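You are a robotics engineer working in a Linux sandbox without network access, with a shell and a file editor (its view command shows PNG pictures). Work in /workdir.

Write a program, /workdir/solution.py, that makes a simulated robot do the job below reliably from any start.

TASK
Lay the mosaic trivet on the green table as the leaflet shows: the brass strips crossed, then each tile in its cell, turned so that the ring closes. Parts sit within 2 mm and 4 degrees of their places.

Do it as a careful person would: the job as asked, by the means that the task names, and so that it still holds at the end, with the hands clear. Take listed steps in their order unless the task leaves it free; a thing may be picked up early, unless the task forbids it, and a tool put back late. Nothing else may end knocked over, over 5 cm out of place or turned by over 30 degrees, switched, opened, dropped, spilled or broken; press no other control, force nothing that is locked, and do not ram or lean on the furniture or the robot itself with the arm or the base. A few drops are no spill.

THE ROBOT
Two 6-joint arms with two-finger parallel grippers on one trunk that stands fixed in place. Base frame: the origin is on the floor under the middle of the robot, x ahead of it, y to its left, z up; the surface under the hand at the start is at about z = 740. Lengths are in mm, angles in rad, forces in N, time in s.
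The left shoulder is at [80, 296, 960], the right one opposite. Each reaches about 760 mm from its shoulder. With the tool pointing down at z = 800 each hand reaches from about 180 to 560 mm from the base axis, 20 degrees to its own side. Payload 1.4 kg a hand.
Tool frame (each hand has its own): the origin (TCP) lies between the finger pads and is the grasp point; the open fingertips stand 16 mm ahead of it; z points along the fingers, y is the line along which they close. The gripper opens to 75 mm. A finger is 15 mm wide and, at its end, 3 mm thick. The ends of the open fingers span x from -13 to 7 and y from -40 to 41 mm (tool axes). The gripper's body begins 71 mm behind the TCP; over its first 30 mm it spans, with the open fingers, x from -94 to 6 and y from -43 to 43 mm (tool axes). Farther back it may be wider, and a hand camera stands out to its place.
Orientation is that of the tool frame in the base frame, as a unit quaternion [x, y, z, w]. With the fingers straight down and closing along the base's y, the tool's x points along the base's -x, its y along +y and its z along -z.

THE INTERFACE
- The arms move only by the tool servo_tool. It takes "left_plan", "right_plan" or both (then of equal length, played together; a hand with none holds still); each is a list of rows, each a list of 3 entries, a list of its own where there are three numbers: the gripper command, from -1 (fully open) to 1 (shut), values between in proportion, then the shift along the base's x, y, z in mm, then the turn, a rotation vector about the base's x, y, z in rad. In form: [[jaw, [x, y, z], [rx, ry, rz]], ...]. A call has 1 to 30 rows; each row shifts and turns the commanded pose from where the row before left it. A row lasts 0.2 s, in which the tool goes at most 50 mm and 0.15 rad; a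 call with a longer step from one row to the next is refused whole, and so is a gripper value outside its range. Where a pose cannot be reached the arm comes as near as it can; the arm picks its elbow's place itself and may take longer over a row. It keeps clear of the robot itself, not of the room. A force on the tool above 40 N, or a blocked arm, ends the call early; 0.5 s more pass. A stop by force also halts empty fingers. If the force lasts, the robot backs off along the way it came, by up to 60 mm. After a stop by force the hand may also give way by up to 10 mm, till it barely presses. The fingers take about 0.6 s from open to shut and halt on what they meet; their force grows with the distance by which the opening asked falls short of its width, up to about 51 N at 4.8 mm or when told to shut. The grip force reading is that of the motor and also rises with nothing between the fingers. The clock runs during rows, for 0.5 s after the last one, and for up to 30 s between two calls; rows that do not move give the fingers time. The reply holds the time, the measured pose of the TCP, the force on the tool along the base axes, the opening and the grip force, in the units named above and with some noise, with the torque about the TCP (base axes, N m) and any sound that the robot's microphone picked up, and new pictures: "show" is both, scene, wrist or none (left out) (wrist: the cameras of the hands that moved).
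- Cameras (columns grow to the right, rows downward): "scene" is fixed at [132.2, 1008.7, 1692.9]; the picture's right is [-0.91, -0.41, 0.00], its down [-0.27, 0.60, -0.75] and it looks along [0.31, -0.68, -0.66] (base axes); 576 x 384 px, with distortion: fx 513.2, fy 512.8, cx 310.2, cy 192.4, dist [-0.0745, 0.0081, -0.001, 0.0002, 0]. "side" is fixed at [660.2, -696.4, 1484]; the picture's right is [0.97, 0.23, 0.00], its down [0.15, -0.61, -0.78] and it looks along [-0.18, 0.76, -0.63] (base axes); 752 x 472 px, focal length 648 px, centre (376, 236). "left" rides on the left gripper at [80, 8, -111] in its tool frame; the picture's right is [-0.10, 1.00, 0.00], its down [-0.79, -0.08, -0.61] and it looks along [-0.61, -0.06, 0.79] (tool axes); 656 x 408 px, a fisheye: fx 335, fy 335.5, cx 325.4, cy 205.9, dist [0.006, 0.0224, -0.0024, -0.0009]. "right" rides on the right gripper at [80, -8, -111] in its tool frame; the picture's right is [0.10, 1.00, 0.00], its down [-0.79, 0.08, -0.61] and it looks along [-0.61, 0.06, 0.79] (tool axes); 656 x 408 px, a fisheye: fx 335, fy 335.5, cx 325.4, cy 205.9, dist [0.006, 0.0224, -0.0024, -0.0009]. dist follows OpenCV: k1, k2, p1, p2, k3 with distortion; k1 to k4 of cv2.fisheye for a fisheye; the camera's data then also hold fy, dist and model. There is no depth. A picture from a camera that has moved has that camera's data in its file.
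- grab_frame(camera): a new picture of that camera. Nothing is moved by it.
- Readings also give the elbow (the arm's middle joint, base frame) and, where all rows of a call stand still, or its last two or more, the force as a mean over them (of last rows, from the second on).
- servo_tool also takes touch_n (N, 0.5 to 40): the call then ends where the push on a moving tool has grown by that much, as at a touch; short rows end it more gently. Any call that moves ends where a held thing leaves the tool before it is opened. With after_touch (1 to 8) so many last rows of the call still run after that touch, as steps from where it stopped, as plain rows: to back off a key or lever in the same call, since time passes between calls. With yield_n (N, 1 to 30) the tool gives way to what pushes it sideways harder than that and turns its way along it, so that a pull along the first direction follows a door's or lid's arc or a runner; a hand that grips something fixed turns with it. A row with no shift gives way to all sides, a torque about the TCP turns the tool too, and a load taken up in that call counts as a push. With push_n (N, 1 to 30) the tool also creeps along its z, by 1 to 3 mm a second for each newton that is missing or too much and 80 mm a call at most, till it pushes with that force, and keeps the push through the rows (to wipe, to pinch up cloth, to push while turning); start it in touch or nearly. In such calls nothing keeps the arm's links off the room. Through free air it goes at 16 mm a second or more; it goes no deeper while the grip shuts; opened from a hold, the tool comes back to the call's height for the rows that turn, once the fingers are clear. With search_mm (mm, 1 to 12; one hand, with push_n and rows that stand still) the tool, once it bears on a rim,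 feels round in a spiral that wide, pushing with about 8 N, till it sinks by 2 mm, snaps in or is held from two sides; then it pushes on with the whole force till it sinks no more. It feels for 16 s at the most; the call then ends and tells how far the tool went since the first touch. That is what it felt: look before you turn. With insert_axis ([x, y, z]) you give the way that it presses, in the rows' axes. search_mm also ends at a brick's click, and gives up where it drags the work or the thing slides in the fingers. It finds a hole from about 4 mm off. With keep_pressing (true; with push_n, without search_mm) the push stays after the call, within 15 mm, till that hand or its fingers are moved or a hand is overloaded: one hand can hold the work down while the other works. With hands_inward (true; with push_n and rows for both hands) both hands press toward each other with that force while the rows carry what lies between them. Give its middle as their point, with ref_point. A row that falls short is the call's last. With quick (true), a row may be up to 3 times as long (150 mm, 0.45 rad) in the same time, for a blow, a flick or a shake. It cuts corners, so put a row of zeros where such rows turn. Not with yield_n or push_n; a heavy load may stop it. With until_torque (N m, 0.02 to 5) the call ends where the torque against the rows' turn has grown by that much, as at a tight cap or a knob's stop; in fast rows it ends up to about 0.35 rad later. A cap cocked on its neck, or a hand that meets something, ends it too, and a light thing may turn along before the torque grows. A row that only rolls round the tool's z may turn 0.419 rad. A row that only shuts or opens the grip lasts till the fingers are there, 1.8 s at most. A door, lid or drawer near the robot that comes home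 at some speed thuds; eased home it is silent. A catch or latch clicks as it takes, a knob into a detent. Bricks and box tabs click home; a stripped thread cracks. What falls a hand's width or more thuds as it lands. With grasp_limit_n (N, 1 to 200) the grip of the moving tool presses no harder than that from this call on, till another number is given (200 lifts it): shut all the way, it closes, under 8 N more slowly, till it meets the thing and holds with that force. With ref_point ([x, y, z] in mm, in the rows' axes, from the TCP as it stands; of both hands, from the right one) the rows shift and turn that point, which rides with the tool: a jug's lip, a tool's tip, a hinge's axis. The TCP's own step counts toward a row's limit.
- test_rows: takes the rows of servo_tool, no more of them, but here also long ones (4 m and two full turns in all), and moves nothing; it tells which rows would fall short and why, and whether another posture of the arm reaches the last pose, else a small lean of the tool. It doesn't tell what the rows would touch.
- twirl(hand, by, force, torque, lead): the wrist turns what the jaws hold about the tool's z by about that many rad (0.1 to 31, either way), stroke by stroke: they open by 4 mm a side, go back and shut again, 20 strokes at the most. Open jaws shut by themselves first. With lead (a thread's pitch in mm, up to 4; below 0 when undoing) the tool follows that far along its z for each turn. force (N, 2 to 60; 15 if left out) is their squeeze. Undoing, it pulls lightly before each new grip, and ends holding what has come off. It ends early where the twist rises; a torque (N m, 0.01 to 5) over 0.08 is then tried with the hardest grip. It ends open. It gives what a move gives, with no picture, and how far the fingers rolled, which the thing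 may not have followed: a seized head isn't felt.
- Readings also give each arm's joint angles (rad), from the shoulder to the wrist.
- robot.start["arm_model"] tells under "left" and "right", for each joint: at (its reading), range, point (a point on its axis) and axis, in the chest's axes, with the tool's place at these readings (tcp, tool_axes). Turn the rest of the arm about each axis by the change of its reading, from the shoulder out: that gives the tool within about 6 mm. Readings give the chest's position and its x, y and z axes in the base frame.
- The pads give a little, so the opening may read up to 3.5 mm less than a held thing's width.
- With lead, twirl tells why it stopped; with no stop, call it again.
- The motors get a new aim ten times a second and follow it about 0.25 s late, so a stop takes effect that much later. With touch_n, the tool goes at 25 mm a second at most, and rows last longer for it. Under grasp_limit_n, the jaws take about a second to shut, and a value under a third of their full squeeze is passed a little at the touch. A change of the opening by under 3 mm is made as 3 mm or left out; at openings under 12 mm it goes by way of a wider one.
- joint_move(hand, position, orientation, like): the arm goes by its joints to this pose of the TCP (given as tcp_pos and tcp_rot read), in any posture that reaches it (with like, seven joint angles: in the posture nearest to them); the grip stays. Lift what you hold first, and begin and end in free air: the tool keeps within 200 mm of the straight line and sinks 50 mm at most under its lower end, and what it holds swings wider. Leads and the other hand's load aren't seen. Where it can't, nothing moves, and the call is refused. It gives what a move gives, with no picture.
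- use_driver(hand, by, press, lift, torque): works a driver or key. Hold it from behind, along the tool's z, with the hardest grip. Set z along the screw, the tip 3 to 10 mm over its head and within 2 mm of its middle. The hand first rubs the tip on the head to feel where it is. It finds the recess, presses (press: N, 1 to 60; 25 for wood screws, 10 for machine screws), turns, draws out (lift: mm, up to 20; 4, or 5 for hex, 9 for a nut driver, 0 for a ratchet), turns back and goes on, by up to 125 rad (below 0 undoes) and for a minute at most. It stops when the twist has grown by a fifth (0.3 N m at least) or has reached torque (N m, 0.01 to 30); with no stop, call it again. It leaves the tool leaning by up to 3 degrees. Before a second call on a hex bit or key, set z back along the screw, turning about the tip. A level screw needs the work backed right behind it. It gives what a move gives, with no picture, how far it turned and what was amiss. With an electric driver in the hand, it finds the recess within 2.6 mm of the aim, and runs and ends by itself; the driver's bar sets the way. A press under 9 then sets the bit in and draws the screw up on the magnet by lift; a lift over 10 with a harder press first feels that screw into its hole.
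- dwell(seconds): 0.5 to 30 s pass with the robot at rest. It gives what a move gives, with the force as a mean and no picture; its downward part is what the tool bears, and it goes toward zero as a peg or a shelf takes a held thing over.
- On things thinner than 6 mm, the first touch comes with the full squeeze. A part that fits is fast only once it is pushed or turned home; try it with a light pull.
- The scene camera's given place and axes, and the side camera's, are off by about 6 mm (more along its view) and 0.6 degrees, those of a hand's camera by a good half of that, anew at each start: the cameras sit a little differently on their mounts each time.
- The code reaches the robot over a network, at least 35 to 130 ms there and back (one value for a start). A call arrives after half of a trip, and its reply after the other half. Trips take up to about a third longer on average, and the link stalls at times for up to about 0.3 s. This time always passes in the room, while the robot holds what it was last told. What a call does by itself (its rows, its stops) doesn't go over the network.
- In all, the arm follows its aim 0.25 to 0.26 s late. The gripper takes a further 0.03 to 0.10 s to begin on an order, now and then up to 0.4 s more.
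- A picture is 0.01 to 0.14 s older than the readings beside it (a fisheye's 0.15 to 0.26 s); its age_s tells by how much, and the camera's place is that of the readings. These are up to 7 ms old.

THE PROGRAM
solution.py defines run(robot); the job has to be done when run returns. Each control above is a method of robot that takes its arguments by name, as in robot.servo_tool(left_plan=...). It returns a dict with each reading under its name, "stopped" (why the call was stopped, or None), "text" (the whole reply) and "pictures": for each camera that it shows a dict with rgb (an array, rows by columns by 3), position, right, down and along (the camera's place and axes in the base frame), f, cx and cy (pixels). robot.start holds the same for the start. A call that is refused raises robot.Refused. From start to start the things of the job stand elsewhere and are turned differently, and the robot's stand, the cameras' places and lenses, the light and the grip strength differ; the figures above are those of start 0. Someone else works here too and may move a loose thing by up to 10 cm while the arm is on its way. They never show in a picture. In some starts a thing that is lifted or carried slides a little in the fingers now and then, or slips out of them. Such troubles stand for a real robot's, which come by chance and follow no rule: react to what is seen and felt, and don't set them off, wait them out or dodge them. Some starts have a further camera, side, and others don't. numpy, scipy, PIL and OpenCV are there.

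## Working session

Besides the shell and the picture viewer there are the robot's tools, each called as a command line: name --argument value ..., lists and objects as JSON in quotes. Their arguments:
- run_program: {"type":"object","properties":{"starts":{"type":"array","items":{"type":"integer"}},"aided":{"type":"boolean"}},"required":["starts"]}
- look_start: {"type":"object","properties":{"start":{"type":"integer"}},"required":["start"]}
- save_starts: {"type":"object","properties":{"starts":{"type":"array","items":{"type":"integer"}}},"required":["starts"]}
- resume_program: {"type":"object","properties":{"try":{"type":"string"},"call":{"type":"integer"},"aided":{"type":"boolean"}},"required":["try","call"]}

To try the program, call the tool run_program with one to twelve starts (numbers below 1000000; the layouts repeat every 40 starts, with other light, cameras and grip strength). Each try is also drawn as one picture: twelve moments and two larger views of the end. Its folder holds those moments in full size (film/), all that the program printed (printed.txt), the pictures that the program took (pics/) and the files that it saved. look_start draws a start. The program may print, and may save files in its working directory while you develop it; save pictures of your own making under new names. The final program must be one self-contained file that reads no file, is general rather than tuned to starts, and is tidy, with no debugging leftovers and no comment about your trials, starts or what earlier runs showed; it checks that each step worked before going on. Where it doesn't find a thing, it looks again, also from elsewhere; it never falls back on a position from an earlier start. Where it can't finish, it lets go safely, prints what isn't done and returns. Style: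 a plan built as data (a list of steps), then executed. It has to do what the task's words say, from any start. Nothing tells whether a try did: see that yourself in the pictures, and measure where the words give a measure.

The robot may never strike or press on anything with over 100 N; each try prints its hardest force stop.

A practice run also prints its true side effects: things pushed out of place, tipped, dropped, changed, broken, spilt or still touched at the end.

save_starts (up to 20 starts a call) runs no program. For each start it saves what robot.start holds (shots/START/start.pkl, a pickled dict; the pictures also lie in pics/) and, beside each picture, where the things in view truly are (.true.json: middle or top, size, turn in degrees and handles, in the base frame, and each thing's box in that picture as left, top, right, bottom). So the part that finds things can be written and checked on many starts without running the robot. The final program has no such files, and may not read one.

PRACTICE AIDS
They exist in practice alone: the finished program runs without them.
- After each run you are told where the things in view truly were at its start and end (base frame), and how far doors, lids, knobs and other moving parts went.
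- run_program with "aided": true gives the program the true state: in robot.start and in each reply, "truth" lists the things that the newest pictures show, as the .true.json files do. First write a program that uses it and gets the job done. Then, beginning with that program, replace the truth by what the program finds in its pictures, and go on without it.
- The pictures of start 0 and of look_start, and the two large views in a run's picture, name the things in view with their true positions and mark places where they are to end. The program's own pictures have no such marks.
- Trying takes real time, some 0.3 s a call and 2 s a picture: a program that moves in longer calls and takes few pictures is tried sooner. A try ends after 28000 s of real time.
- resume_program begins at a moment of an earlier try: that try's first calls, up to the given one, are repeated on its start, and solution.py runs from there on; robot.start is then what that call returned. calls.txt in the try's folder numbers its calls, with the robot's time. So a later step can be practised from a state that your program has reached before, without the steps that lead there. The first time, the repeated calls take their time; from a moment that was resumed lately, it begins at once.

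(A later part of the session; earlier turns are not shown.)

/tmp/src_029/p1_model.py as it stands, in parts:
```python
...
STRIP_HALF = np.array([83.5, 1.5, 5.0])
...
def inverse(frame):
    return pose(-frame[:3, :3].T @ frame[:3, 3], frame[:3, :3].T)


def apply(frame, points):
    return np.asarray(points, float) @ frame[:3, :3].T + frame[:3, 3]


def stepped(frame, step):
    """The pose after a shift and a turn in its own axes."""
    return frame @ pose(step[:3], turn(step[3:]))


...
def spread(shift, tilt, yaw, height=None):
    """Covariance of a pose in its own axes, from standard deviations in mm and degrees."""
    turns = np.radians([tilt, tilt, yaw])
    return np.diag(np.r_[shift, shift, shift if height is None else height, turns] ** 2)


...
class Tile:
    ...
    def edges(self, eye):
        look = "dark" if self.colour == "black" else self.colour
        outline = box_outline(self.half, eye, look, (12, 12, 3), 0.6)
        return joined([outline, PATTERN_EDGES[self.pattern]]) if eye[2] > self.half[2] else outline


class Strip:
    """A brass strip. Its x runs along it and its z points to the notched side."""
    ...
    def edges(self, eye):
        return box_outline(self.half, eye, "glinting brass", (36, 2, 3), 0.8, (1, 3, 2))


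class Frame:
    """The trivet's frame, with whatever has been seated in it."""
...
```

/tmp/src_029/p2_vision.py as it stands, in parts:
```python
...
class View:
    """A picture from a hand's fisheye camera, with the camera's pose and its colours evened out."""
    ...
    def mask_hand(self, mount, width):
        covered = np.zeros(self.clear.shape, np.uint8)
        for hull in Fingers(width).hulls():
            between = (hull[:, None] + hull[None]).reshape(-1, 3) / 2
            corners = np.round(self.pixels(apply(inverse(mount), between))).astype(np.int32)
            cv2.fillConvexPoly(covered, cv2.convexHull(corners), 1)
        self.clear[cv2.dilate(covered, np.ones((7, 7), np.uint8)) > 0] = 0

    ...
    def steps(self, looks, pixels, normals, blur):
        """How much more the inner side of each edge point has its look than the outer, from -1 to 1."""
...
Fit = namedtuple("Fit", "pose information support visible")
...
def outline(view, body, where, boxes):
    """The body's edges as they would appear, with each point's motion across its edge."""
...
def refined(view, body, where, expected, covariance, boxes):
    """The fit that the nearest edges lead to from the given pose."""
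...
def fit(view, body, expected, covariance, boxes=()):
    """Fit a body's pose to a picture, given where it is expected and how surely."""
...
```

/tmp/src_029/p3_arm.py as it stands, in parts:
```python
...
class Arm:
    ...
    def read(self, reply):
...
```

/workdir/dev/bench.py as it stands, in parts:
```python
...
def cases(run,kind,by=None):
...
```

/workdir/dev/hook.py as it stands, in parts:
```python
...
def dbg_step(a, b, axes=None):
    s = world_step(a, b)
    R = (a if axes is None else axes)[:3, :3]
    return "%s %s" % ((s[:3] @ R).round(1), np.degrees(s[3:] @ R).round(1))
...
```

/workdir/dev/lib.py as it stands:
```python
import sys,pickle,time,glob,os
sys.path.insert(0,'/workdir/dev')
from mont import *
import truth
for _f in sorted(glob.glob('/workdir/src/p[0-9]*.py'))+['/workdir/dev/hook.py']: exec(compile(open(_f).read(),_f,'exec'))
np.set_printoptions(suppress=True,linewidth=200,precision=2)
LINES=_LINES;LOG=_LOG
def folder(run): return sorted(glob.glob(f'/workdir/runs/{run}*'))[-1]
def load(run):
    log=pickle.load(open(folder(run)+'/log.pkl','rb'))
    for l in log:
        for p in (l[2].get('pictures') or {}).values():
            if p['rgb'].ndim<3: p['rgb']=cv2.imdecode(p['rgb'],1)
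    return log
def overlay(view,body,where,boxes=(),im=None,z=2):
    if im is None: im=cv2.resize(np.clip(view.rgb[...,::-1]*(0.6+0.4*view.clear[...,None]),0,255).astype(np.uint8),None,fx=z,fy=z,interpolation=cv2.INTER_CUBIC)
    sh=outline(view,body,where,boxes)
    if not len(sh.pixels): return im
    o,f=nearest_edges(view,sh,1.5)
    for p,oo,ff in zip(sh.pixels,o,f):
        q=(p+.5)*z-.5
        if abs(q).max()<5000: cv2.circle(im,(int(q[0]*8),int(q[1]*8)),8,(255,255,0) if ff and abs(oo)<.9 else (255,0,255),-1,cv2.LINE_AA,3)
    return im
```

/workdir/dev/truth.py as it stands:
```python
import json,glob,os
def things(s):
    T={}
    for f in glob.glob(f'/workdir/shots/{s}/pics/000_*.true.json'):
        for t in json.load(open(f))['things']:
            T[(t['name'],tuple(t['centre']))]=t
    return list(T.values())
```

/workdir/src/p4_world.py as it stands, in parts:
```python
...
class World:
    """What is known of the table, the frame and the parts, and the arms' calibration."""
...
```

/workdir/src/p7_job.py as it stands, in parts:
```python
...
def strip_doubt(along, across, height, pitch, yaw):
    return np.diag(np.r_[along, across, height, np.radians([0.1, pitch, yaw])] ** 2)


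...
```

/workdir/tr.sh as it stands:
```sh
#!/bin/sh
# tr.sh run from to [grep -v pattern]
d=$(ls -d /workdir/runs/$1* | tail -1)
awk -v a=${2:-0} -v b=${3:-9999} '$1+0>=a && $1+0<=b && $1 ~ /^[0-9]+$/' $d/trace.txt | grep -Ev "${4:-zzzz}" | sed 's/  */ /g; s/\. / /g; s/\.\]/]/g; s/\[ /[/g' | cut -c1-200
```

View /workdir/view/a.png

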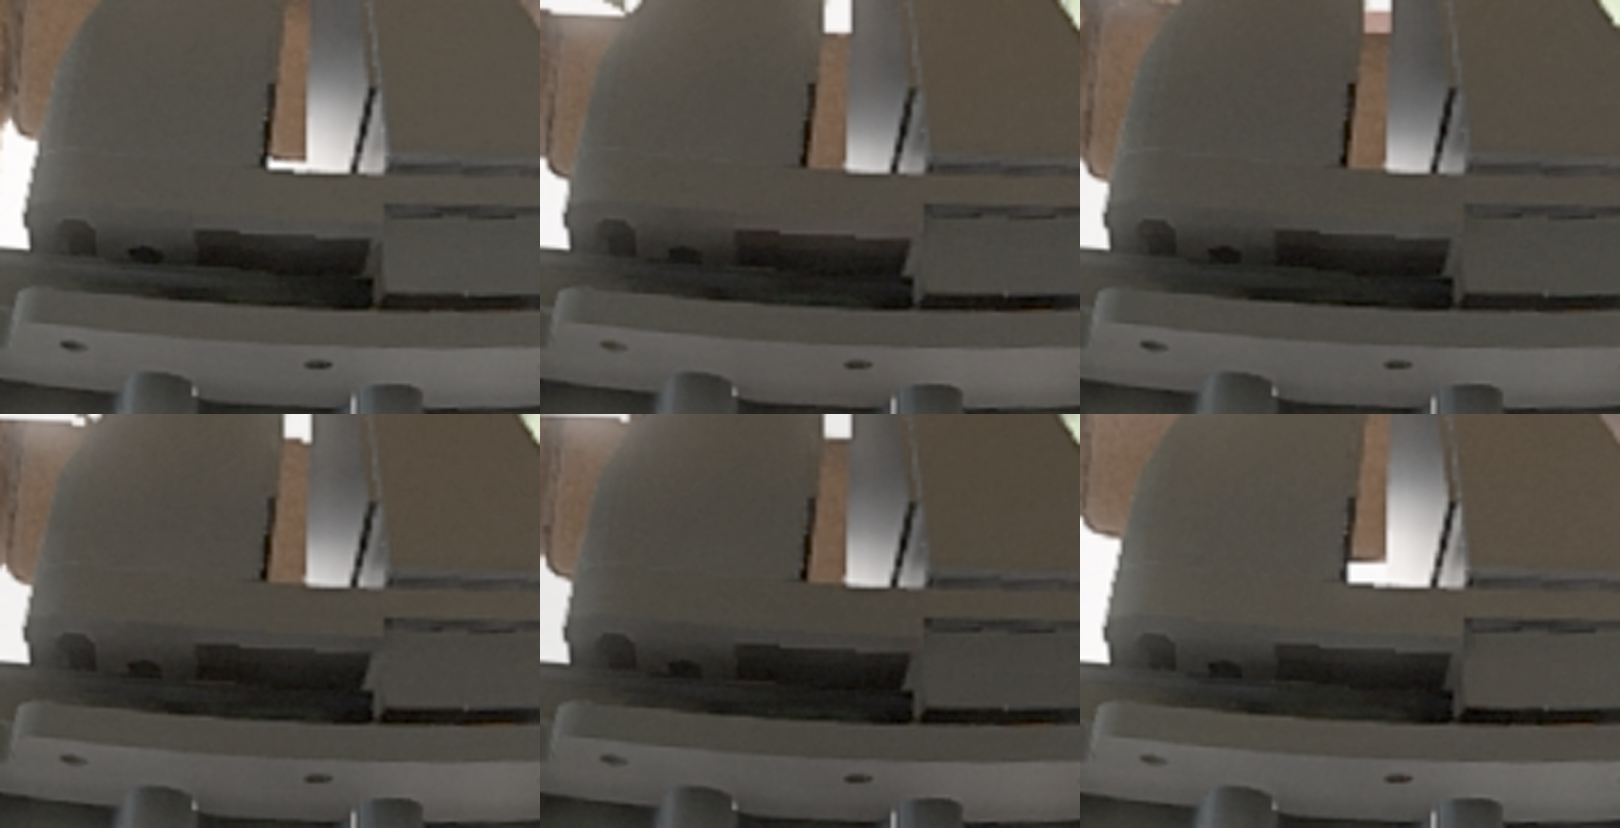

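```bash
cd /workdir/dev; cat > /tmp/a.py <<'E'
from lib import *
ims=[]
for run,ns in (('030_start5',(36,44,58)),('030_start10',(37,45,53))):
  L=load(run)
  for n in ns:
    im=L[n][2]['pictures']['right']['rgb'][::-1,::-1][280:408,220:400,::-1]
    im=(255*(im/255.)**0.6).astype(np.uint8)
    ims.append(cv2.resize(im,None,fx=3,fy=3,interpolation=cv2.INTER_CUBIC))
cv2.imwrite('../view/a.png',cv2.vconcat([cv2.hconcat(ims[:3]),cv2.hconcat(ims[3:])]))
E
PYTHONPATH=.:$PYTHONPATH python /tmp/a.py
```

```text
(no output)
```

View /workdir/view/a.png

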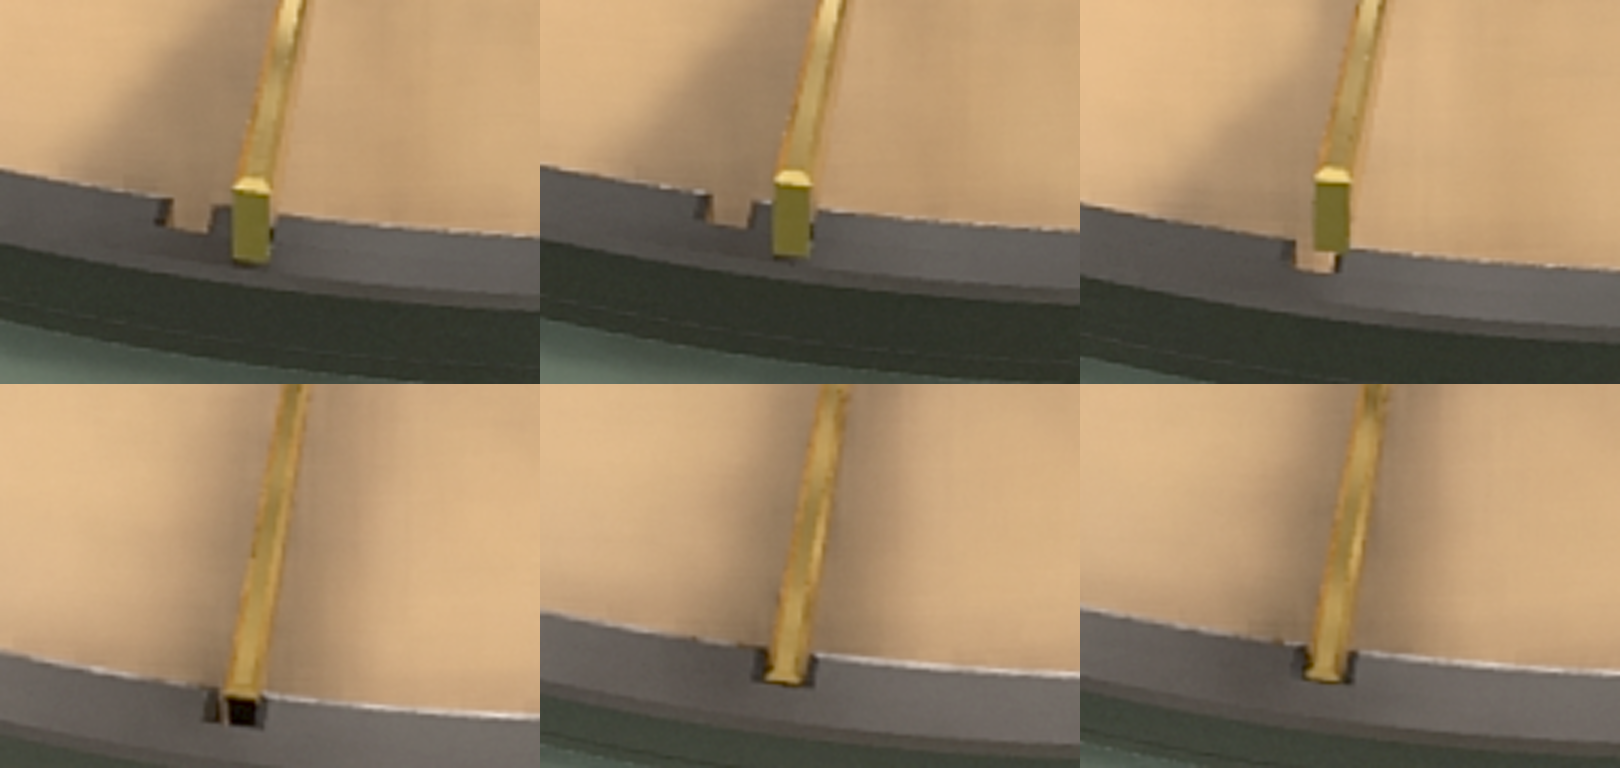

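```bash
cd /workdir; python dev/pics2.py 030s10:37,45,53,61 c=2 z=1; ./tr.sh 030_start10 19 62 'XXX' | cut -c1-150
```

```text
 19 side 0.90 0.85
 19 side sup 0.90 vis 1.00 notch 2.62 [444.7 -183.9 752.3] [0.4 0.4]
 19 move brass strip right cost 4.8 True lean 20 back 12 twist 0 from [445 -184] to [508 -41]
 22 part sup 0.95 vis 1.00 [1.2 2.6 0.3] [0 -0.3 0.2]
 24 glide [6 2 -1 7 0 8] [-2.1 2.1 -0.6] [0 0 0 0 0 0]
 25 touch 0.2 [-3.5 1.9 0.2]
 26 part sup 0.93 vis 1.00 [-0.7 -0.8 -0.3] [0 0.4 -0.2]
 26 align [-2.9 2.5 -2.8 0.1]
 27 glide [0 -1 0 0 -2 -0] [0 0.5 0.5] [-3 -1 1 -4 -0 -4]
 27 align [0 0.5 0.5 0.1]
 28 width 1.7
 31 held sup 0.96 vis 0.38 [0.3 -0.1 0 ] [-0 0 -0.4]
 31 frame sup 0.88 vis 0.84 chi 6.0
 32 glide [0 12 -5 1 5 1] [-0.4 -1 -4.8] [-2 -0 0 -2 0 -2]
 33 frame sup 0.68 vis 0.86 chi 16.1
 33 align [-2.7 -3.6 0.4 -0.1]
 34 glide [2 -2 -0 -1 3 -0] [0.4 0.7 1.1] [-2 -7 3 -3 -2 -3]
 34 align [0.7 -0.6 1.1 0.1]
 35 glide [2 -6 2 -6 1 3] [1 1.7 2.4] [-2 -6 3 -2 -3 -3]
 35 went lead [1.2 4.3 5.2] [1.1 3.8 10.6] [3.7 -0.5 -0 ] [-0 -1] 1.7
 36 glide [0 -25 -5 -1 -9 9] [4.5 4.5 14 ] [-2 -6 3 -2 -3 -3]
 36 went lead [4.5 2 6.4] [4.9 1.9 8.4] [1.3 -1.2 -0.4] [-0 -1] 1.7
 39 held sup 0.93 vis 0.39 [-0.8 0.1 -0 ] [0 -0 0.2]
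 39 frame sup 0.88 vis 0.81 chi 2.7
 40 glide [3 -7 11 -2 1 3] [-2 0.2 0.8] [-2 -6 3 -2 -3 -3]
 41 frame sup 0.65 vis 0.82 chi 9.7
 41 align [-1.2 -2.3 6.5 -0.1]
 42 glide [-1 -2 11 -8 0 3] [-1 -0.8 -1.7] [-3 -4 1 -2 -3 -4]
 42 align [-0.8 1.3 -1.6 -0.2]
 43 glide [3 1 -13 10 5 2] [1 1.4 2.9] [-3 -4 -2 -0 -3 -4]
 43 went lead [1.1 3.8 6.1] [1.1 3.4 10.9] [3.3 -0.2 0 ] [-0 -1] 1.7
 44 glide [2 -14 -16 11 5 3] [4.2 2.3 10.5] [-3 -4 -2 -0 -3 -4]
 44 went lead [4.5 -0.6 4.2] [4.5 -0.7 4.6] [0.2 -1 -0.1] [-0 -1] 1.7
 47 held sup 0.93 vis 0.38 [1.2 0.2 0 ] [0 0 0]
 47 frame sup 0.64 vis 0.81 chi 6.6
 48 glide [4 2 1 -3 3 6] [-0.7 1.4 -1 ] [-3 -4 -2 -0 -3 -4]
 49 frame sup 0.67 vis 0.83 chi 5.2
 49 align [2 1.3 -1.5 -0.1]
 50 glide [0 3 -0 -1 -1 2] [-0.4 0.3 -1.1] [-4 -4 -2 0 -4 -5]
 50 align [0.4 0.5 -1.2 -0.1]
 51 glide [0 4 -14 5 -1 -1] [2.3 1.4 1.8] [-4 -4 -2 1 -4 -5]
 51 went lead [2.5 4 4.6] [2.3 3.5 9.9] [3.7 -0.3 0.1] [-0 -1] 1.7
 52 glide [1 -12 -14 7 2 1] [4.1 2.7 9.2] [-4 -4 -2 1 -4 -5]
 52 went lead [4.5 -0.1 2.7] [4.4 -0.2 3.3] [0.4 -1 0 ] [-0 -1] 1.7
 55 held sup 0.96 vis 0.38 [0.2 -0.1 0 ] [0 0 -0.1]
 55 frame sup 0.65 vis 0.83 chi 4.7
 56 glide [1 2 -0 2 1 1] [-0.8 -0 -1 ] [-4 -4 -2 1 -4 -5]
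 57 frame sup 0.70 vis 0.86 chi 3.3
 57 align [0.5 1.5 -1.1 0 ]
 58 glide [2 2 -6 1 -1 -3] [0.6 1.5 0.4] [-4 -5 -2 0 -4 -6]
 58 align [1.6 -1 0.3 0.3]
 59 glide [2 -1 -2 -0 -1 1] [0.3 1.2 1.1] [-4 -5 -1 0 -4 -5]
 59 went lead [0.4 3.8 4 ] [0.3 3.3 9.2] [3.6 -0.1 0.1] [-0 -1] 1.7
 60 glide [0 -11 -33 24 -5 5] [5 3.9 13.3] [-4 -5 -1 0 -4 -5]
 60 went lead [5 1.2 6.4] [5.2 1.2 7.5] [0.8 -0.7 -0.2] [-0 -1] 1.7
 62 TROUBLE the brass strip doesn't go in
```

View /workdir/view/a.png

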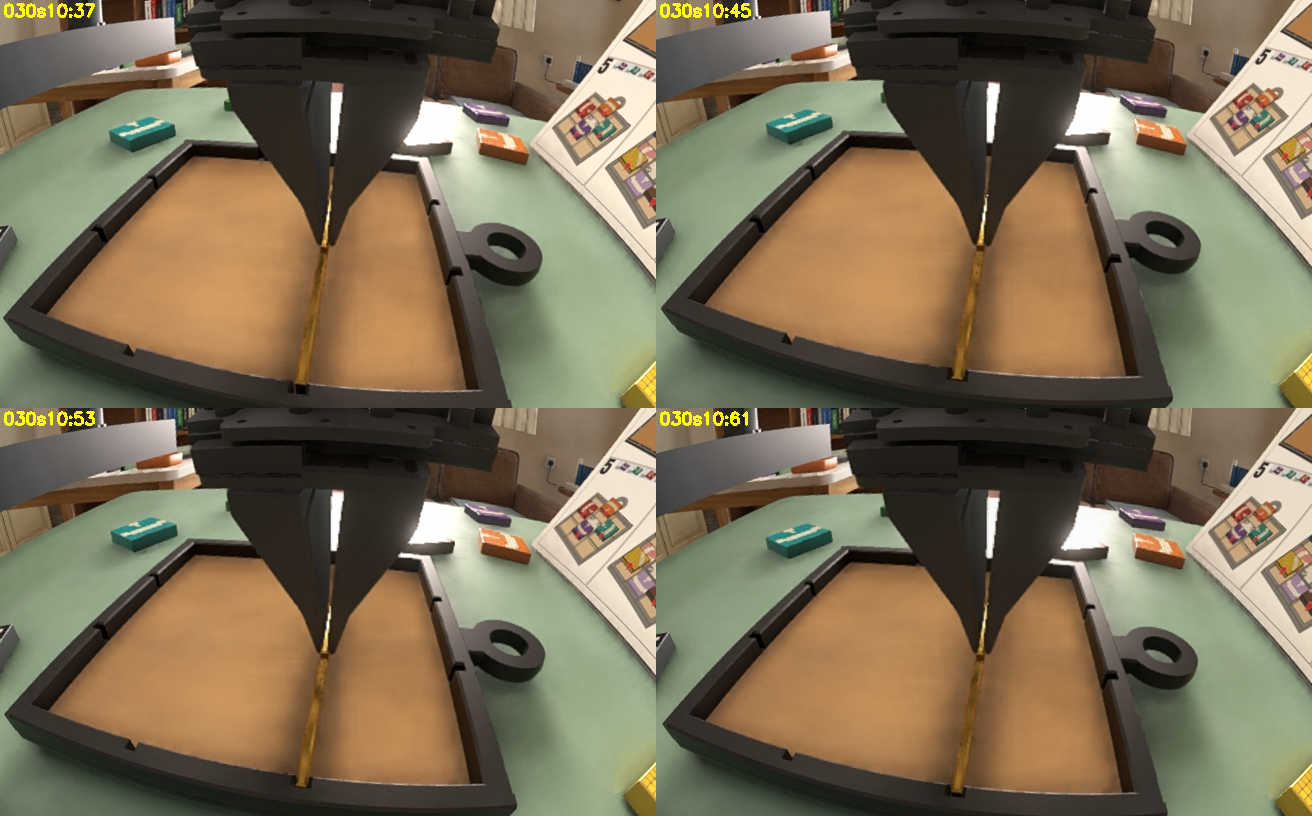

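```bash
cd /workdir/dev; sed -n 90,201p ../src/p2_vision.py; cat > t40.py <<'E'
from lib import *
import pickle
def after(run,ns):
    FA=pickle.load(open(folder(run)+'/fitargs.pkl','rb')); L=load(run); w=World(L[0][2]); ims=[]
    for n in ns:
        fr=[f for f in FA if f['kind'][0]=='frame' and f['origin'][0]<n][-1]
        hd=[f for f in FA if f['kind'][0]=='strip' and f['by'][0]=='sight_held' and f['origin'][0]<n][-1]
        n0,hand,mount,width=fr['origin']; arm=w.arms[hand]; arm.mount=mount
        arm.read(L[n0][2]); T0=arm.tool
        arm.read(L[n][2]); T1=arm.tool
        F=fr['best'][0]
        eye=fr['eye']@inverse(T0@mount)@T1@mount
        v=View(L[n][2]['pictures'][hand],eye); v.mask_hand(mount,arm.width)
        S=eye@inverse(hd['eye'])@hd['best'][0]
        s=fit(v,Strip(S),S,strip_doubt(3,.7,.5,1,.7))
        body=Frame(); f=fit(v,body,F,spread(4,1.5,1.5),[(s.pose,STRIP_HALF)])
        ends=lambda F,S: (apply(inverse(F)@S,[(83.5,0,0),(-83.5,0,0)])-(0,0,5)).round(1).tolist()
        print(n,'sup %.2f %.2f'%(f.support,s.support),'model',ends(F,S),'seen',ends(f.pose,s.pose),'slip',dbg_step(S,s.pose), 'frame',dbg_step(F,f.pose))
        im=overlay(v,body,f.pose,[(s.pose,STRIP_HALF)],z=1); ims.append(overlay(v,Strip(S),s.pose,im=im,z=1)[::-1,::-1])
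    return ims
a=after('030_start5',(36,44,51,58))+after('030_start10',(33,37,45,53,61))
cv2.imwrite('../view/a.png',cv2.vconcat([cv2.hconcat(a[i:i+3]) for i in (0,3,6)]))
E
PYTHONPATH=.:$PYTHONPATH python t40.py
```

```text
# ---------------------------------------------------------------------------- fitting

# A fitted pose, what the picture tells about it (an inverse covariance), the share of the
# visible outline that was met by edges, and the share of the outline that was visible.
Fit = namedtuple("Fit", "pose information support visible")
Outline = namedtuple("Outline", "edges pixels normals slopes")


def outline(view, body, where, boxes):
    """The body's edges as they would appear, with each point's motion across its edge."""
    local = inverse(view.eye) @ where
    edges = body.edges(inverse(local)[:3, 3])
    edges = chosen(edges, ~hidden_by(boxes, view.eye[:3, 3], apply(where, edges.points)))
    pixels = view.pixels(apply(local, edges.points))
    motion = np.stack([view.pixels(apply(local, edges.points + 0.1 * axis)) - pixels
                       for axis in np.eye(3)], 2) / 0.1
    normals = unit(np.einsum("nij,nj->ni", motion, edges.along))[:, ::-1] * (1, -1)
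    across = np.einsum("ni,nij->nj", normals, motion)
    side = np.where((across * edges.inward).sum(1) < 0, -1.0, 1.0)[:, None]
    across *= side
    return Outline(edges, pixels, normals * side, np.c_[across, np.cross(edges.points, across)])


def search(view, body, where, covariance, boxes, random):
    """The pose near the given one whose outline best parts the looks, found from coarse to fine."""
    edges, pixels, normals, slopes = outline(view, body, where, boxes)
    size = np.array(view.clear.shape[::-1])
    near = np.flatnonzero((np.abs(pixels - size / 2) < size / 2 + 30).all(1))
    if len(near) < 6:
        return where
    near = near[::1 + len(near) // 160]
    edges, normals, slopes = chosen(edges, near), normals[near], slopes[near]
    metric = slopes.T @ slopes / len(near)
    wander = np.sqrt(np.trace(metric @ covariance))
    blurs = [blur for blur in (4.0, 2.0, 1.0) if blur < wander / 2] or [1.0]
    prior = np.linalg.inv(covariance)
    local = inverse(view.eye) @ where
    steps = random.normal(size=(int(np.clip(80 * wander, 200, 1200)), 6)) @ np.linalg.cholesky(covariance).T
    steps[0] = 0
    for blur, stride in product(blurs, (1.0, 0.5)):
        turns = local[:3, :3] @ Rotation.from_rotvec(steps[:, 3:]).as_matrix()
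        points = edges.points @ turns.transpose(0, 2, 1) + apply(local, steps[:, :3])[:, None]
        score = view.steps(edges.looks, view.pixels(points), normals, blur) @ edges.weights
        score = score / edges.weights.sum() - 0.004 * np.einsum("ki,ij,kj->k", steps, prior, steps)
        best = steps[np.argsort(-score)[:10]]
        scatter = np.linalg.cholesky(np.linalg.inv(4 * prior + metric / (0.6 * blur * stride) ** 2))
        steps = np.vstack([best, np.repeat(best, 20, 0) + random.normal(size=(200, 6)) @ scatter.T])
    return stepped(where, best[0])


def nearest_edges(view, shape, reach):
    """For each outline point: how far inward the picture's edge lies, and whether there is one."""
    offsets = np.arange(-reach - 2.5, reach + 2.6, 0.5)
    line = shape.pixels[:, None] + offsets[:, None] * shape.normals[:, None]
    along = shape.normals[:, None, ::-1] * (1, -1)
    profile = np.mean([sample(view.rgb, line + side * along) for side in (-1, 0, 1)], 0)
    slope = ndimage.gaussian_filter1d(profile, 1.3, axis=1, order=1)
    strength = np.sqrt(slope ** 2 @ (0.3, 0.5, 0.2))[:, 4:-4]
    offsets, line = offsets[5:-5], line[:, 5:-5]
    before, peak, after = strength[:, :-2], strength[:, 1:-1], strength[:, 2:]
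    agrees = view.steps(shape.edges.looks, line.swapaxes(0, 1), shape.normals, 0.5).T
    merit = ((peak >= before) & (peak > after) & (peak > 1.5) & (agrees > 0.05)) * (
        np.sqrt(peak) * (0.3 + agrees) * np.exp(-0.5 * (offsets / reach) ** 2))
    at = np.arange(len(merit)), merit.argmax(1)
    bend = np.minimum(before[at] - 2 * peak[at] + after[at], -1e-6)
    return offsets[at[1]] + np.clip(0.25 * (before[at] - after[at]) / bend, -0.5, 0.5), merit[at] > 0


def refined(view, body, where, expected, covariance, boxes):
    """The fit that the nearest edges lead to from the given pose."""
    prior = np.linalg.inv(covariance)
    for reach in (3.0, 2.0, 1.5, 1.5):
        shape = outline(view, body, where, boxes)
        visible = (sample(view.clear, shape.pixels[None])[0] > 0.99) if len(shape.pixels) else np.zeros(0)
        if visible.sum() < 6:
            return Fit(expected, np.zeros((6, 6)), 0.0, 0.0)
        offsets, found = nearest_edges(view, shape, reach)
        # Blur widens whatever is bright, so each look gets an unknown common offset.
        widening = shape.edges.looks[:, None] == np.unique(shape.edges.looks)
        slopes = np.c_[shape.slopes, widening]
        weights = shape.edges.weights * found / 0.3 ** 2 / max(1.0, found.sum() / 40)
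        stiffness = np.eye(slopes.shape[1]) / 0.3 ** 2
        stiffness[:6, :6] = prior
        pull = np.r_[prior @ step_between(where, expected), np.zeros(widening.shape[1])]
        errors = offsets
        for _ in range(4):
            weighted = slopes.T * weights / (1 + (errors / (0.35 * reach)) ** 2)
            normal = weighted @ slopes + stiffness
            step = np.linalg.solve(normal, weighted @ offsets + pull)
            errors = offsets - slopes @ step
        where = stepped(where, step[:6])
    information = np.linalg.inv(np.linalg.inv(normal)[:6, :6]) - prior
    whole = len(body.edges(apply(inverse(where), view.eye[:3, 3])).points)
    met = found & (np.abs(errors) < 0.8)
    counted = visible & (met | (sample(view.glare, shape.pixels[None])[0] < 0.5))
    groups = counted & (np.abs(shape.edges.along[:, :2].T) > 0.7)
    overall = met[counted].sum() / max(counted.sum(), 1)
    weakest = min([overall] + [met[group].mean() for group in groups if group.sum() >= 12])
    return Fit(where, information, (overall + weakest) / 2, counted.sum() / whole)


def fit(view, body, expected, covariance, boxes=()):
    """Fit a body's pose to a picture, given where it is expected and how surely."""
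    best = Fit(expected, np.zeros((6, 6)), 0.0, 0.0)
    for seed in range(3):
        where = search(view, body, expected, covariance, boxes, np.random.default_rng(seed))
        seen = refined(view, body, where, expected, covariance, boxes)
        best = max(best, seen, key=lambda other: other.support * other.visible ** 0.3)
        if not 0.35 < best.support < 0.93:
            break
    dbg_fit(view, body, expected, covariance, boxes, best)  #D
    return best
36 sup 0.58 0.73 model [[33.9, 83.8, 8.0], [33.2, -83.1, 4.3]] seen [[35.2, 78.3, 13.8], [29.5, -88.5, 7.8]] slip [-2.1  0.6  0.1] [-0.   0.7  0.4] frame [-0.1  1.8 -3.4] [-1.4  2.2  2.2]
44 sup 0.57 0.65 model [[33.2, 84.5, 8.4], [33.0, -82.5, 4.9]] seen [[36.2, 81.5, 14.9], [29.5, -85.2, 7.4]] slip [0.6 0.  0. ] [-0.  -0.  -0.1] frame [-0.4  1.8 -3.2] [-1.3  2.2  2.2]
51 sup 0.60 0.64 model [[34.9, 84.7, 8.7], [35.2, -82.2, 4.8]] seen [[42.0, 77.7, 14.2], [37.2, -89.1, 8.2]] slip [-2.4 -0.8 -0.2] [ 0.   0.1 -0.5] frame [-4.2  3.4 -3.9] [-0.8  1.3  1.3]
58 sup 0.54 0.69 model [[28.9, 86.3, 20.0], [29.1, -80.3, 8.4]] seen [[28.8, 79.6, 25.3], [24.8, -86.8, 11.9]] slip [-3.6  0.7  0.2] [-0.   0.8  0.8] frame [ 0.5  1.2 -3.4] [-1.5  2.4  2.3]
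33 sup 0.90 0.96 model [[26.7, 85.2, 19.9], [26.4, -81.6, 11.0]] seen [[25.6, 85.2, 19.1], [26.0, -81.6, 10.8]] slip [-0.1  0.1  0. ] [-0.   0.2  0.1] frame [ 0.7 -0.1  0.5] [ 0.  -0.1 -0.2]
37 sup 0.72 0.71 model [[32.4, 85.7, 10.7], [31.4, -81.3, 6.9]] seen [[35.6, 87.9, 11.1], [32.1, -79.0, 6.1]] slip [ 2.9 -0.6 -0.1] [ 0.  -0.3 -0.8] frame [-1.3  0.7  0.2] [-0.  -0.   0.1]
45 sup 0.89 0.79 model [[31.1, 83.3, 4.7], [30.9, -83.7, 4.1]] seen [[26.3, 88.5, 0.1], [26.9, -78.5, -1.8]] slip [5.1 0.8 0.1] [ 0.  -0.6  0.3] frame [ 3.7 -0.2  5.1] [ 0.2 -0.4 -0. ]
53 sup 0.72 0.73 model [[31.3, 83.5, 4.0], [31.3, -83.5, 2.8]] seen [[32.4, 87.4, 5.4], [31.7, -79.5, 1.7]] slip [5.  0.3 0.1] [ 0.  -0.8 -0.2] frame [-1.1  1.1 -0. ] [-0.1 -0.   0. ]
61 sup 0.72 0.80 model [[32.3, 84.9, 8.7], [31.7, -82.1, 6.4]] seen [[32.6, 86.0, 9.2], [32.9, -81.0, 7.0]] slip [2.2 0.3 0. ] [0.  0.1 0.4] frame [-1.1  1.1 -0.4] [-0.1  0.1  0.1]
```

View /workdir/view/a.png

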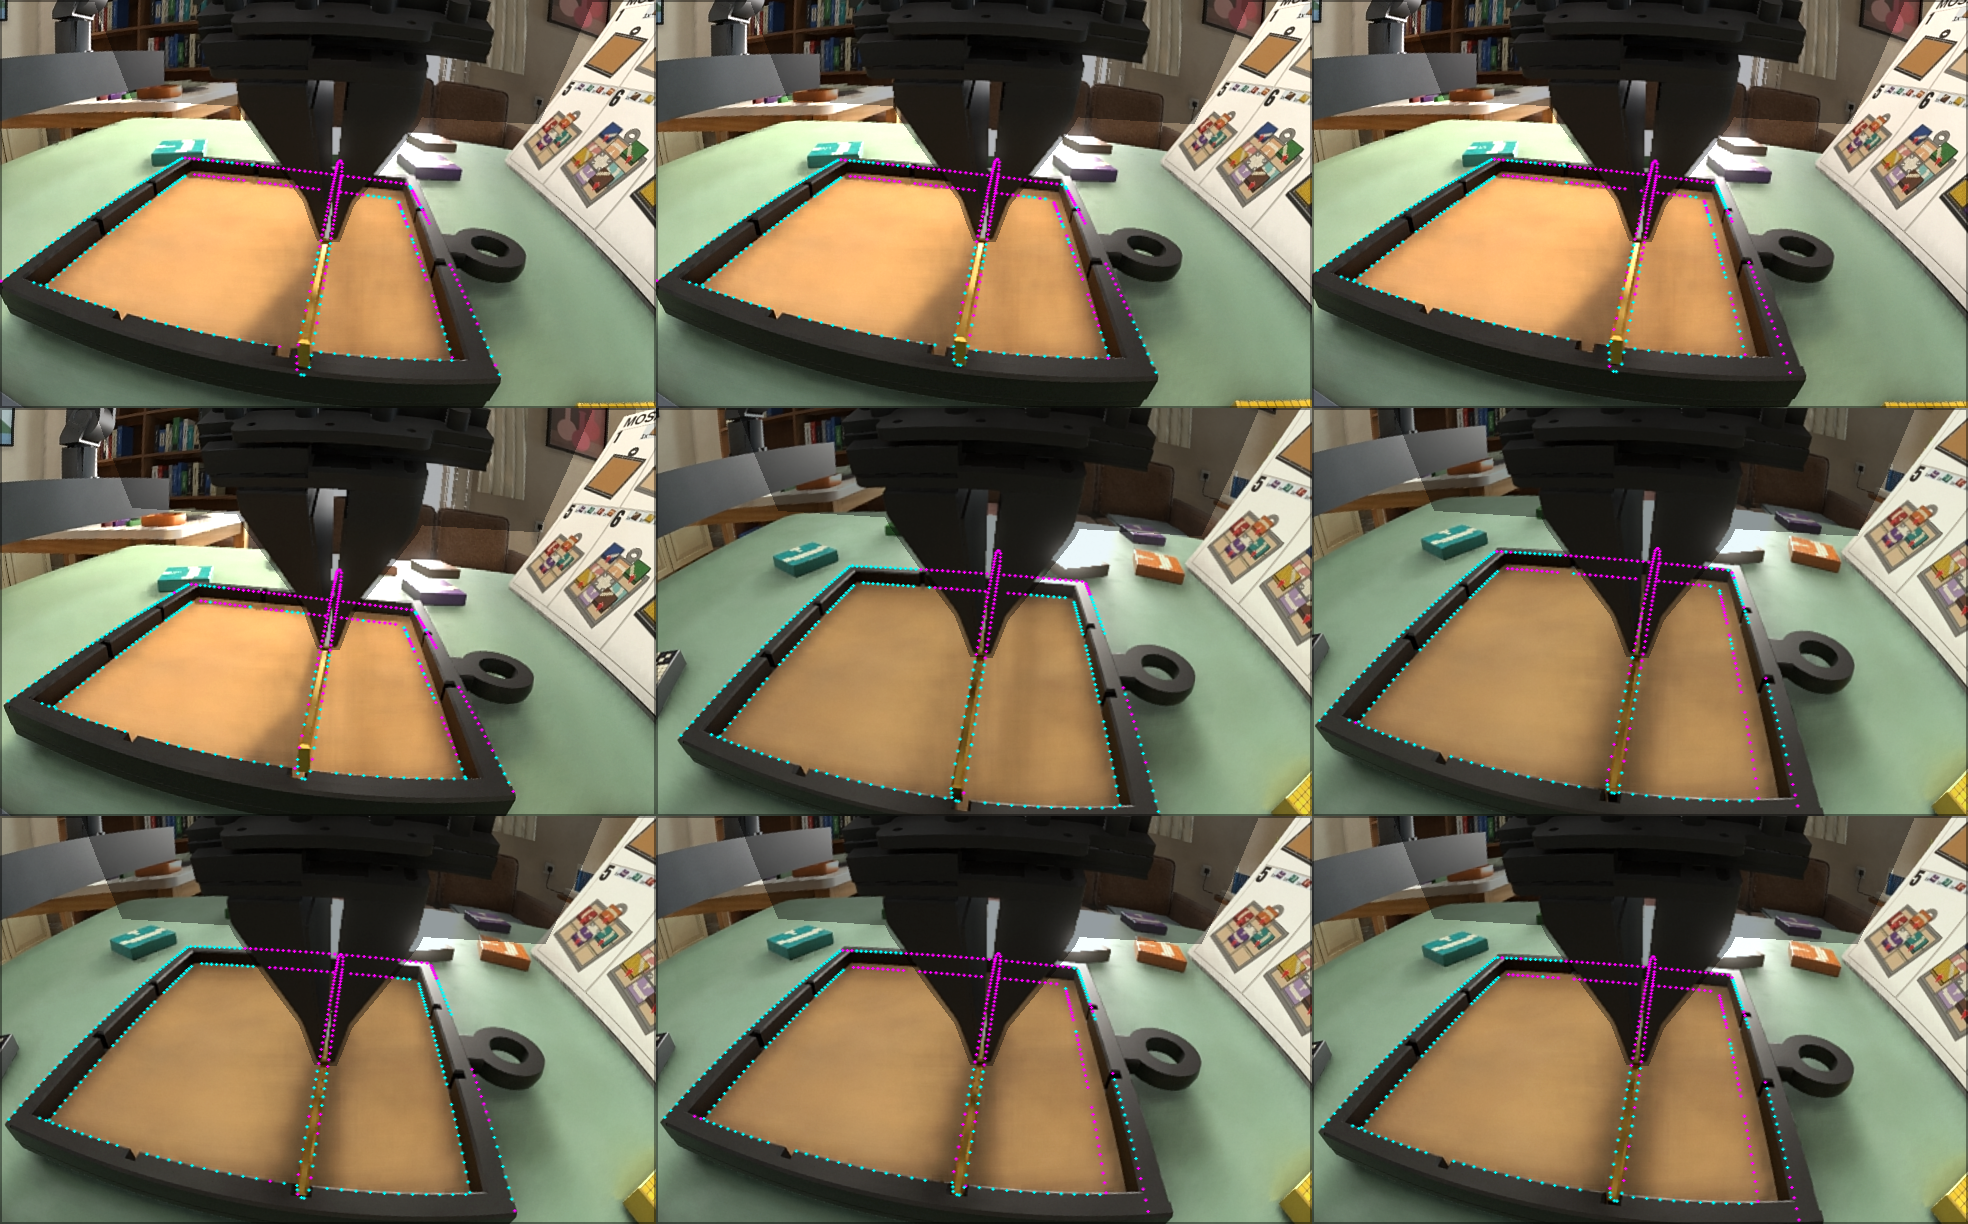

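```bash
cd /workdir/dev; cat bench.py; cd ..; for r in runs/029_* runs/030_*; do echo -n "$r: "; grep -h "frame sup" $r/trace.txt | awk '{print $4}' | python -c "
import sys,numpy as np
a=np.array([float(x) for x in sys.stdin]); print(len(a), np.histogram(a,[0,.6,.65,.7,.75,.8,.85,.9,.95,1.01])[0])"; done; sed -n 136,203p src/p1_model.py; nproc
```

```text
from lib import *
def cases(run,kind,by=None):
    log=load(run)
    for a in pickle.load(open(folder(run)+'/fitargs.pkl','rb')):
        if a['kind'][0]!=kind or (by and not any(b in a['by'] for b in by)): continue
        n,h,m,w=a['origin']
        if n is None: continue
        v=View(log[n][2]['pictures'][h],a['eye']);v.mask_hand(m,w)
        if kind=='strip': body=Strip(a['expected'])
        elif kind=='tile': body=Tile(a['kind'][1])
        else:
            body=Frame()
            for c,s in a['kind'][1]:
                p=Tile(c) if c else Strip(s);p.seat=s;body.parts.append(p)
        yield n,v,body,a
runs/029_start15: 109 [ 3  2  2  3  9 22 17 20 31]
runs/029_start26: 73 [ 0  1  1  4  9  9  7 13 29]
runs/029_start4: 53 [ 0  0  0  5  9 10  6  4 19]
runs/029_start6: 64 [ 0  0  2  3  5 16  6  9 23]
runs/030_start10: 88 [ 0  2  9  6  7 12 10 14 28]
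runs/030_start11: 65 [ 0  0  0  1  5  9  9  9 32]
runs/030_start12: 80 [ 0  0  1  1  4  6 25 16 27]
runs/030_start5: 68 [ 0  0  2  4  9  8 11 13 21]
runs/030_start8: 135 [ 0  0  0  3 11 25 32 15 49]
runs/030_start9: 136 [ 0  0  4 14  8 27 29 20 34]
    return both.T @ covariance @ both


# ---------------------------------------------------------------------------- outlines

# Points on edges, each with the edge's direction, a direction to the side that the named
# look belongs to, and a weight.
Edges = namedtuple("Edges", "points along inward looks weights")


def edge_line(start, end, inward, look, count, weight=1.0):
    start, end = np.asarray(start, float), np.asarray(end, float)
    share = (np.arange(count)[:, None] + 0.5) / count
    return Edges(start + (end - start) * share, np.tile(unit(end - start), (count, 1)),
                 np.tile(inward, (count, 1)), np.full(count, look), np.full(count, weight))


def joined(edge_sets):
    return Edges(*(np.concatenate(field) for field in zip(*edge_sets)))


def chosen(edges, keep):
    return Edges(*(field[keep] for field in edges))


def carried(edges, frame):
    axes = frame[:3, :3].T
    return edges._replace(points=apply(frame, edges.points), along=edges.along @ axes,
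                          inward=edges.inward @ axes)


def box_outline(half, eye, look, counts, chamfer, weights=(1, 1, 1)):
    """The silhouette, seen from eye, of a box whose top edges are chamfered."""
    lines = []
    axes = np.eye(3)
    for axis, first, second in product(range(3), (-1, 1), (-1, 1)):
        faces = [axes[(axis + 1) % 3] * first, axes[(axis + 2) % 3] * second]
        middle = (faces[0] + faces[1]) * half
        facing = [face @ (eye - middle) for face in faces]
        if (facing[0] > 0) == (facing[1] > 0):
            continue
        seen, hidden = faces if facing[0] > 0 else faces[::-1]
        if middle[2] > 0:
            middle = middle - chamfer * (seen if sum(facing) > 0 else hidden)
        reach = axes[axis] * (half[axis] - 0.7)
        lines.append(edge_line(middle - reach, middle + reach, -hidden, look, counts[axis],
                               weights[axis]))
    return joined(lines)


def stones(pattern):
    return np.array([[stone == "#" for stone in row] for row in PATTERNS[pattern]])


def pattern_edges(pattern):
    """The borders between white and coloured stones."""
    white = stones(pattern)
    lines = []
    for (row, column), (down, right) in product(np.argwhere(white), ((0, 1), (1, 0), (0, -1), (-1, 0))):
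        if 0 <= row + down < 13 and 0 <= column + right < 13 and not white[row + down, column + right]:
            middle = np.array([(6 - row - down / 2) * STONE, (6 - column - right / 2) * STONE, TILE_HALF[2]])
            reach = np.array([right, -down, 0]) * STONE / 2
            lines.append(edge_line(middle - reach, middle + reach, (down, right, 0), "white", 1))
    return joined(lines)


PATTERN_EDGES = {pattern: pattern_edges(pattern) for pattern in PATTERNS}

2
```

```bash
cd /workdir/dev; cat > t41.py <<'E'
from bench import *
import sys
res=[]
for run in sys.argv[2:]:
    for n,v,body,a in cases(run,'frame',['sight_frame']):
        b=Fit(*a['best'])
        if b.support>0.86 or b.visible<.12: continue
        if v.eye[2,3]>960: continue
        rng=np.random.default_rng(1)
        C=np.linalg.inv(np.linalg.inv(a['cov']))
        best=b
        r0=refined(v,body,a['expected'],a['expected'],a['cov'],a['boxes'])
        cands=[r0]+[refined(v,body,stepped(s,rng.normal(size=6)@np.linalg.cholesky(C).T*0.7),a['expected'],a['cov'],a['boxes']) for s in [a['expected']]*8+[b.pose]*8]
        best=max(cands+[b],key=lambda f:f.support)
        for k in range(2):
            c=refined(v,body,best.pose,a['expected'],a['cov'],a['boxes'])
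            if c.support>best.support: best=c
        d=np.linalg.norm((best.pose-b.pose)[:3,3])
        res.append((run,n,b,r0,best))
        if d>1.2 and best.support>b.support+0.03: print(run,n,len(body.parts),'run %.2f r0 %.2f best %.2f'%(b.support,r0.support,best.support),dbg_step(b.pose,best.pose),'prior->best',dbg_step(a['expected'],best.pose),flush=True)
print(len(res)); pickle.dump(res,open(sys.argv[1],'wb'))
E
export PYTHONPATH=.:$PYTHONPATH OMP_NUM_THREADS=1; python t41.py /tmp/f1.pkl 030_start5 030_start10 030_start11 029_start4 029_start6 > /tmp/o1 & python t41.py /tmp/f2.pkl 030_start9 030_start12 029_start15 029_start26 > /tmp/o2; wait; cat /tmp/o1 /tmp/o2
```

```text
030_start10 33 0 run 0.68 r0 0.65 best 0.90 [ 5.3 -2.3  4.9] [ 0.1 -0.4 -0.2] prior->best [-0.5  3.5  1.3] [ 0.2 -0.3 -0.1]
030_start10 41 0 run 0.65 r0 0.66 best 0.86 [ 5.1 -2.2  5.2] [ 0.2 -0.5 -0.2] prior->best [0.5 2.  1.7] [ 0.2 -0.2 -0. ]
030_start10 47 0 run 0.64 r0 0.68 best 0.87 [ 5.1 -2.2  5.8] [ 0.2 -0.7 -0.2] prior->best [0.7 2.2 3. ] [ 0.2 -0.3  0.1]
030_start10 49 0 run 0.67 r0 0.48 best 0.86 [ 5.  -2.1  4.7] [ 0.2 -0.3 -0.2] prior->best [1.8 1.  2.7] [ 0.2 -0.3  0. ]
030_start10 55 0 run 0.65 r0 0.44 best 0.89 [ 5.3 -2.2  5.5] [ 0.2 -0.5 -0.2] prior->best [1.7 1.3 3.6] [ 0.2 -0.3  0.2]
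030_start10 183 2 run 0.73 r0 0.90 best 0.90 [-0.1  7.1  0.1] [ 0.1 -0.  -0. ] prior->best [ 0.7 -0.   1.2] [ 0.2 -0.  -0.3]
030_start10 511 12 run 0.65 r0 0.36 best 0.71 [ 0.7 -1.1 -0.7] [-0.  -0.3  0. ] prior->best [ 1.  -1.7  1. ] [-0.3 -0.4  0.4]
029_start6 168 2 run 0.65 r0 0.78 best 0.78 [-0.   7.3  0.1] [ 0.1 -0.  -0. ] prior->best [0.5 0.6 1.6] [ 0.1 -0.2  0. ]
127
029_start15 173 2 run 0.71 r0 0.83 best 0.83 [-0.   7.4  0.1] [ 0.1 -0.  -0. ] prior->best [0.  0.1 1. ] [-0.1 -0.1 -0. ]
029_start15 216 4 run 0.65 r0 0.74 best 0.74 [-0.3  6.2  0.2] [ 0.  -0.4  0. ] prior->best [0.  0.7 1.1] [-0.  -0.1 -0.1]
029_start15 225 4 run 0.63 r0 0.77 best 0.77 [-0.2  7.2  0.1] [ 0.  -0.2 -0. ] prior->best [-0.3  1.7  1.3] [ 0.  -0.1 -0.1]
107
```

```bash
cd /workdir/dev; cat > t42.py <<'E'
from bench import *
R={(r[0],r[1]):r for f in ('/tmp/f1.pkl','/tmp/f2.pkl') for r in pickle.load(open(f,'rb'))}
ims=[]
for run,N in (('030_start10',33),('030_start10',183),('030_start5',33)):
  for n,v,body,a in cases(run,'frame',['sight_frame']):
    if n!=N: continue
    _,_,b,r0,best=R[run,n]
    print(np.sqrt(np.diag(a['cov']))*[1,1,1,57,57,57])
    for f in (b,best):
        sh=outline(v,body,f.pose,a['boxes'])
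        s=[v.steps(sh.edges.looks,sh.pixels,sh.normals,bl) for bl in (1.0,2.0,4.0)]
        P=sh.edges.points; wall=np.round(np.arctan2(P[:,1],P[:,0])/(np.pi/2)).astype(int)%4
        print(n,'%.2f'%f.support,[round(x.mean(),3) for x in s],{(int(w),str(l)):round(float(s[0][(wall==w)&(sh.edges.looks==l)].sum()),1) for w in range(4) for l in ('dark','grey') if ((wall==w)&(sh.edges.looks==l)).any()})
        ims.append(overlay(v,body,f.pose,a['boxes'],z=1.5)[::-1,::-1][150:])
    break
cv2.imwrite('../view/a.png',cv2.vconcat([cv2.hconcat(ims[i:i+2]) for i in (0,2,4)]))
E
export PYTHONPATH=.:$PYTHONPATH OMP_NUM_THREADS=1; python t42.py | sed 's/np.float64//g'
```

```text
[3.5  3.7  2.72 0.47 0.59 0.71]
33 0.68 [(0.621), (0.675), (0.717)] {(0, 'dark'): 21.6, (0, 'grey'): 7.0, (1, 'dark'): 19.4, (1, 'grey'): 7.5, (2, 'dark'): 42.3, (2, 'grey'): 31.8, (3, 'grey'): 30.1}
33 0.90 [(0.617), (0.629), (0.66)] {(0, 'dark'): 4.6, (0, 'grey'): 27.3, (1, 'dark'): 5.2, (1, 'grey'): 16.9, (2, 'dark'): 42.1, (2, 'grey'): 31.8, (3, 'grey'): 30.6}
[3.52 3.74 2.72 0.46 0.59 0.7 ]
183 0.73 [(0.513), (0.552), (0.581)] {(0, 'dark'): 14.3, (0, 'grey'): 16.2, (1, 'dark'): 29.7, (1, 'grey'): 11.0, (2, 'dark'): 36.0, (2, 'grey'): 21.2, (3, 'grey'): 0.0}
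183 0.90 [(0.498), (0.517), (0.564)] {(0, 'dark'): 12.3, (0, 'grey'): 19.2, (1, 'dark'): 8.8, (1, 'grey'): 24.4, (2, 'dark'): 37.8, (2, 'grey'): 24.1, (3, 'grey'): 0.0}Traceback (most recent call last):
  File "/workdir/dev/t42.py", line 7, in <module>
    _,_,b,r0,best=R[run,n]
                  ~^^^^^^^
KeyError: ('030_start5', 33)
```

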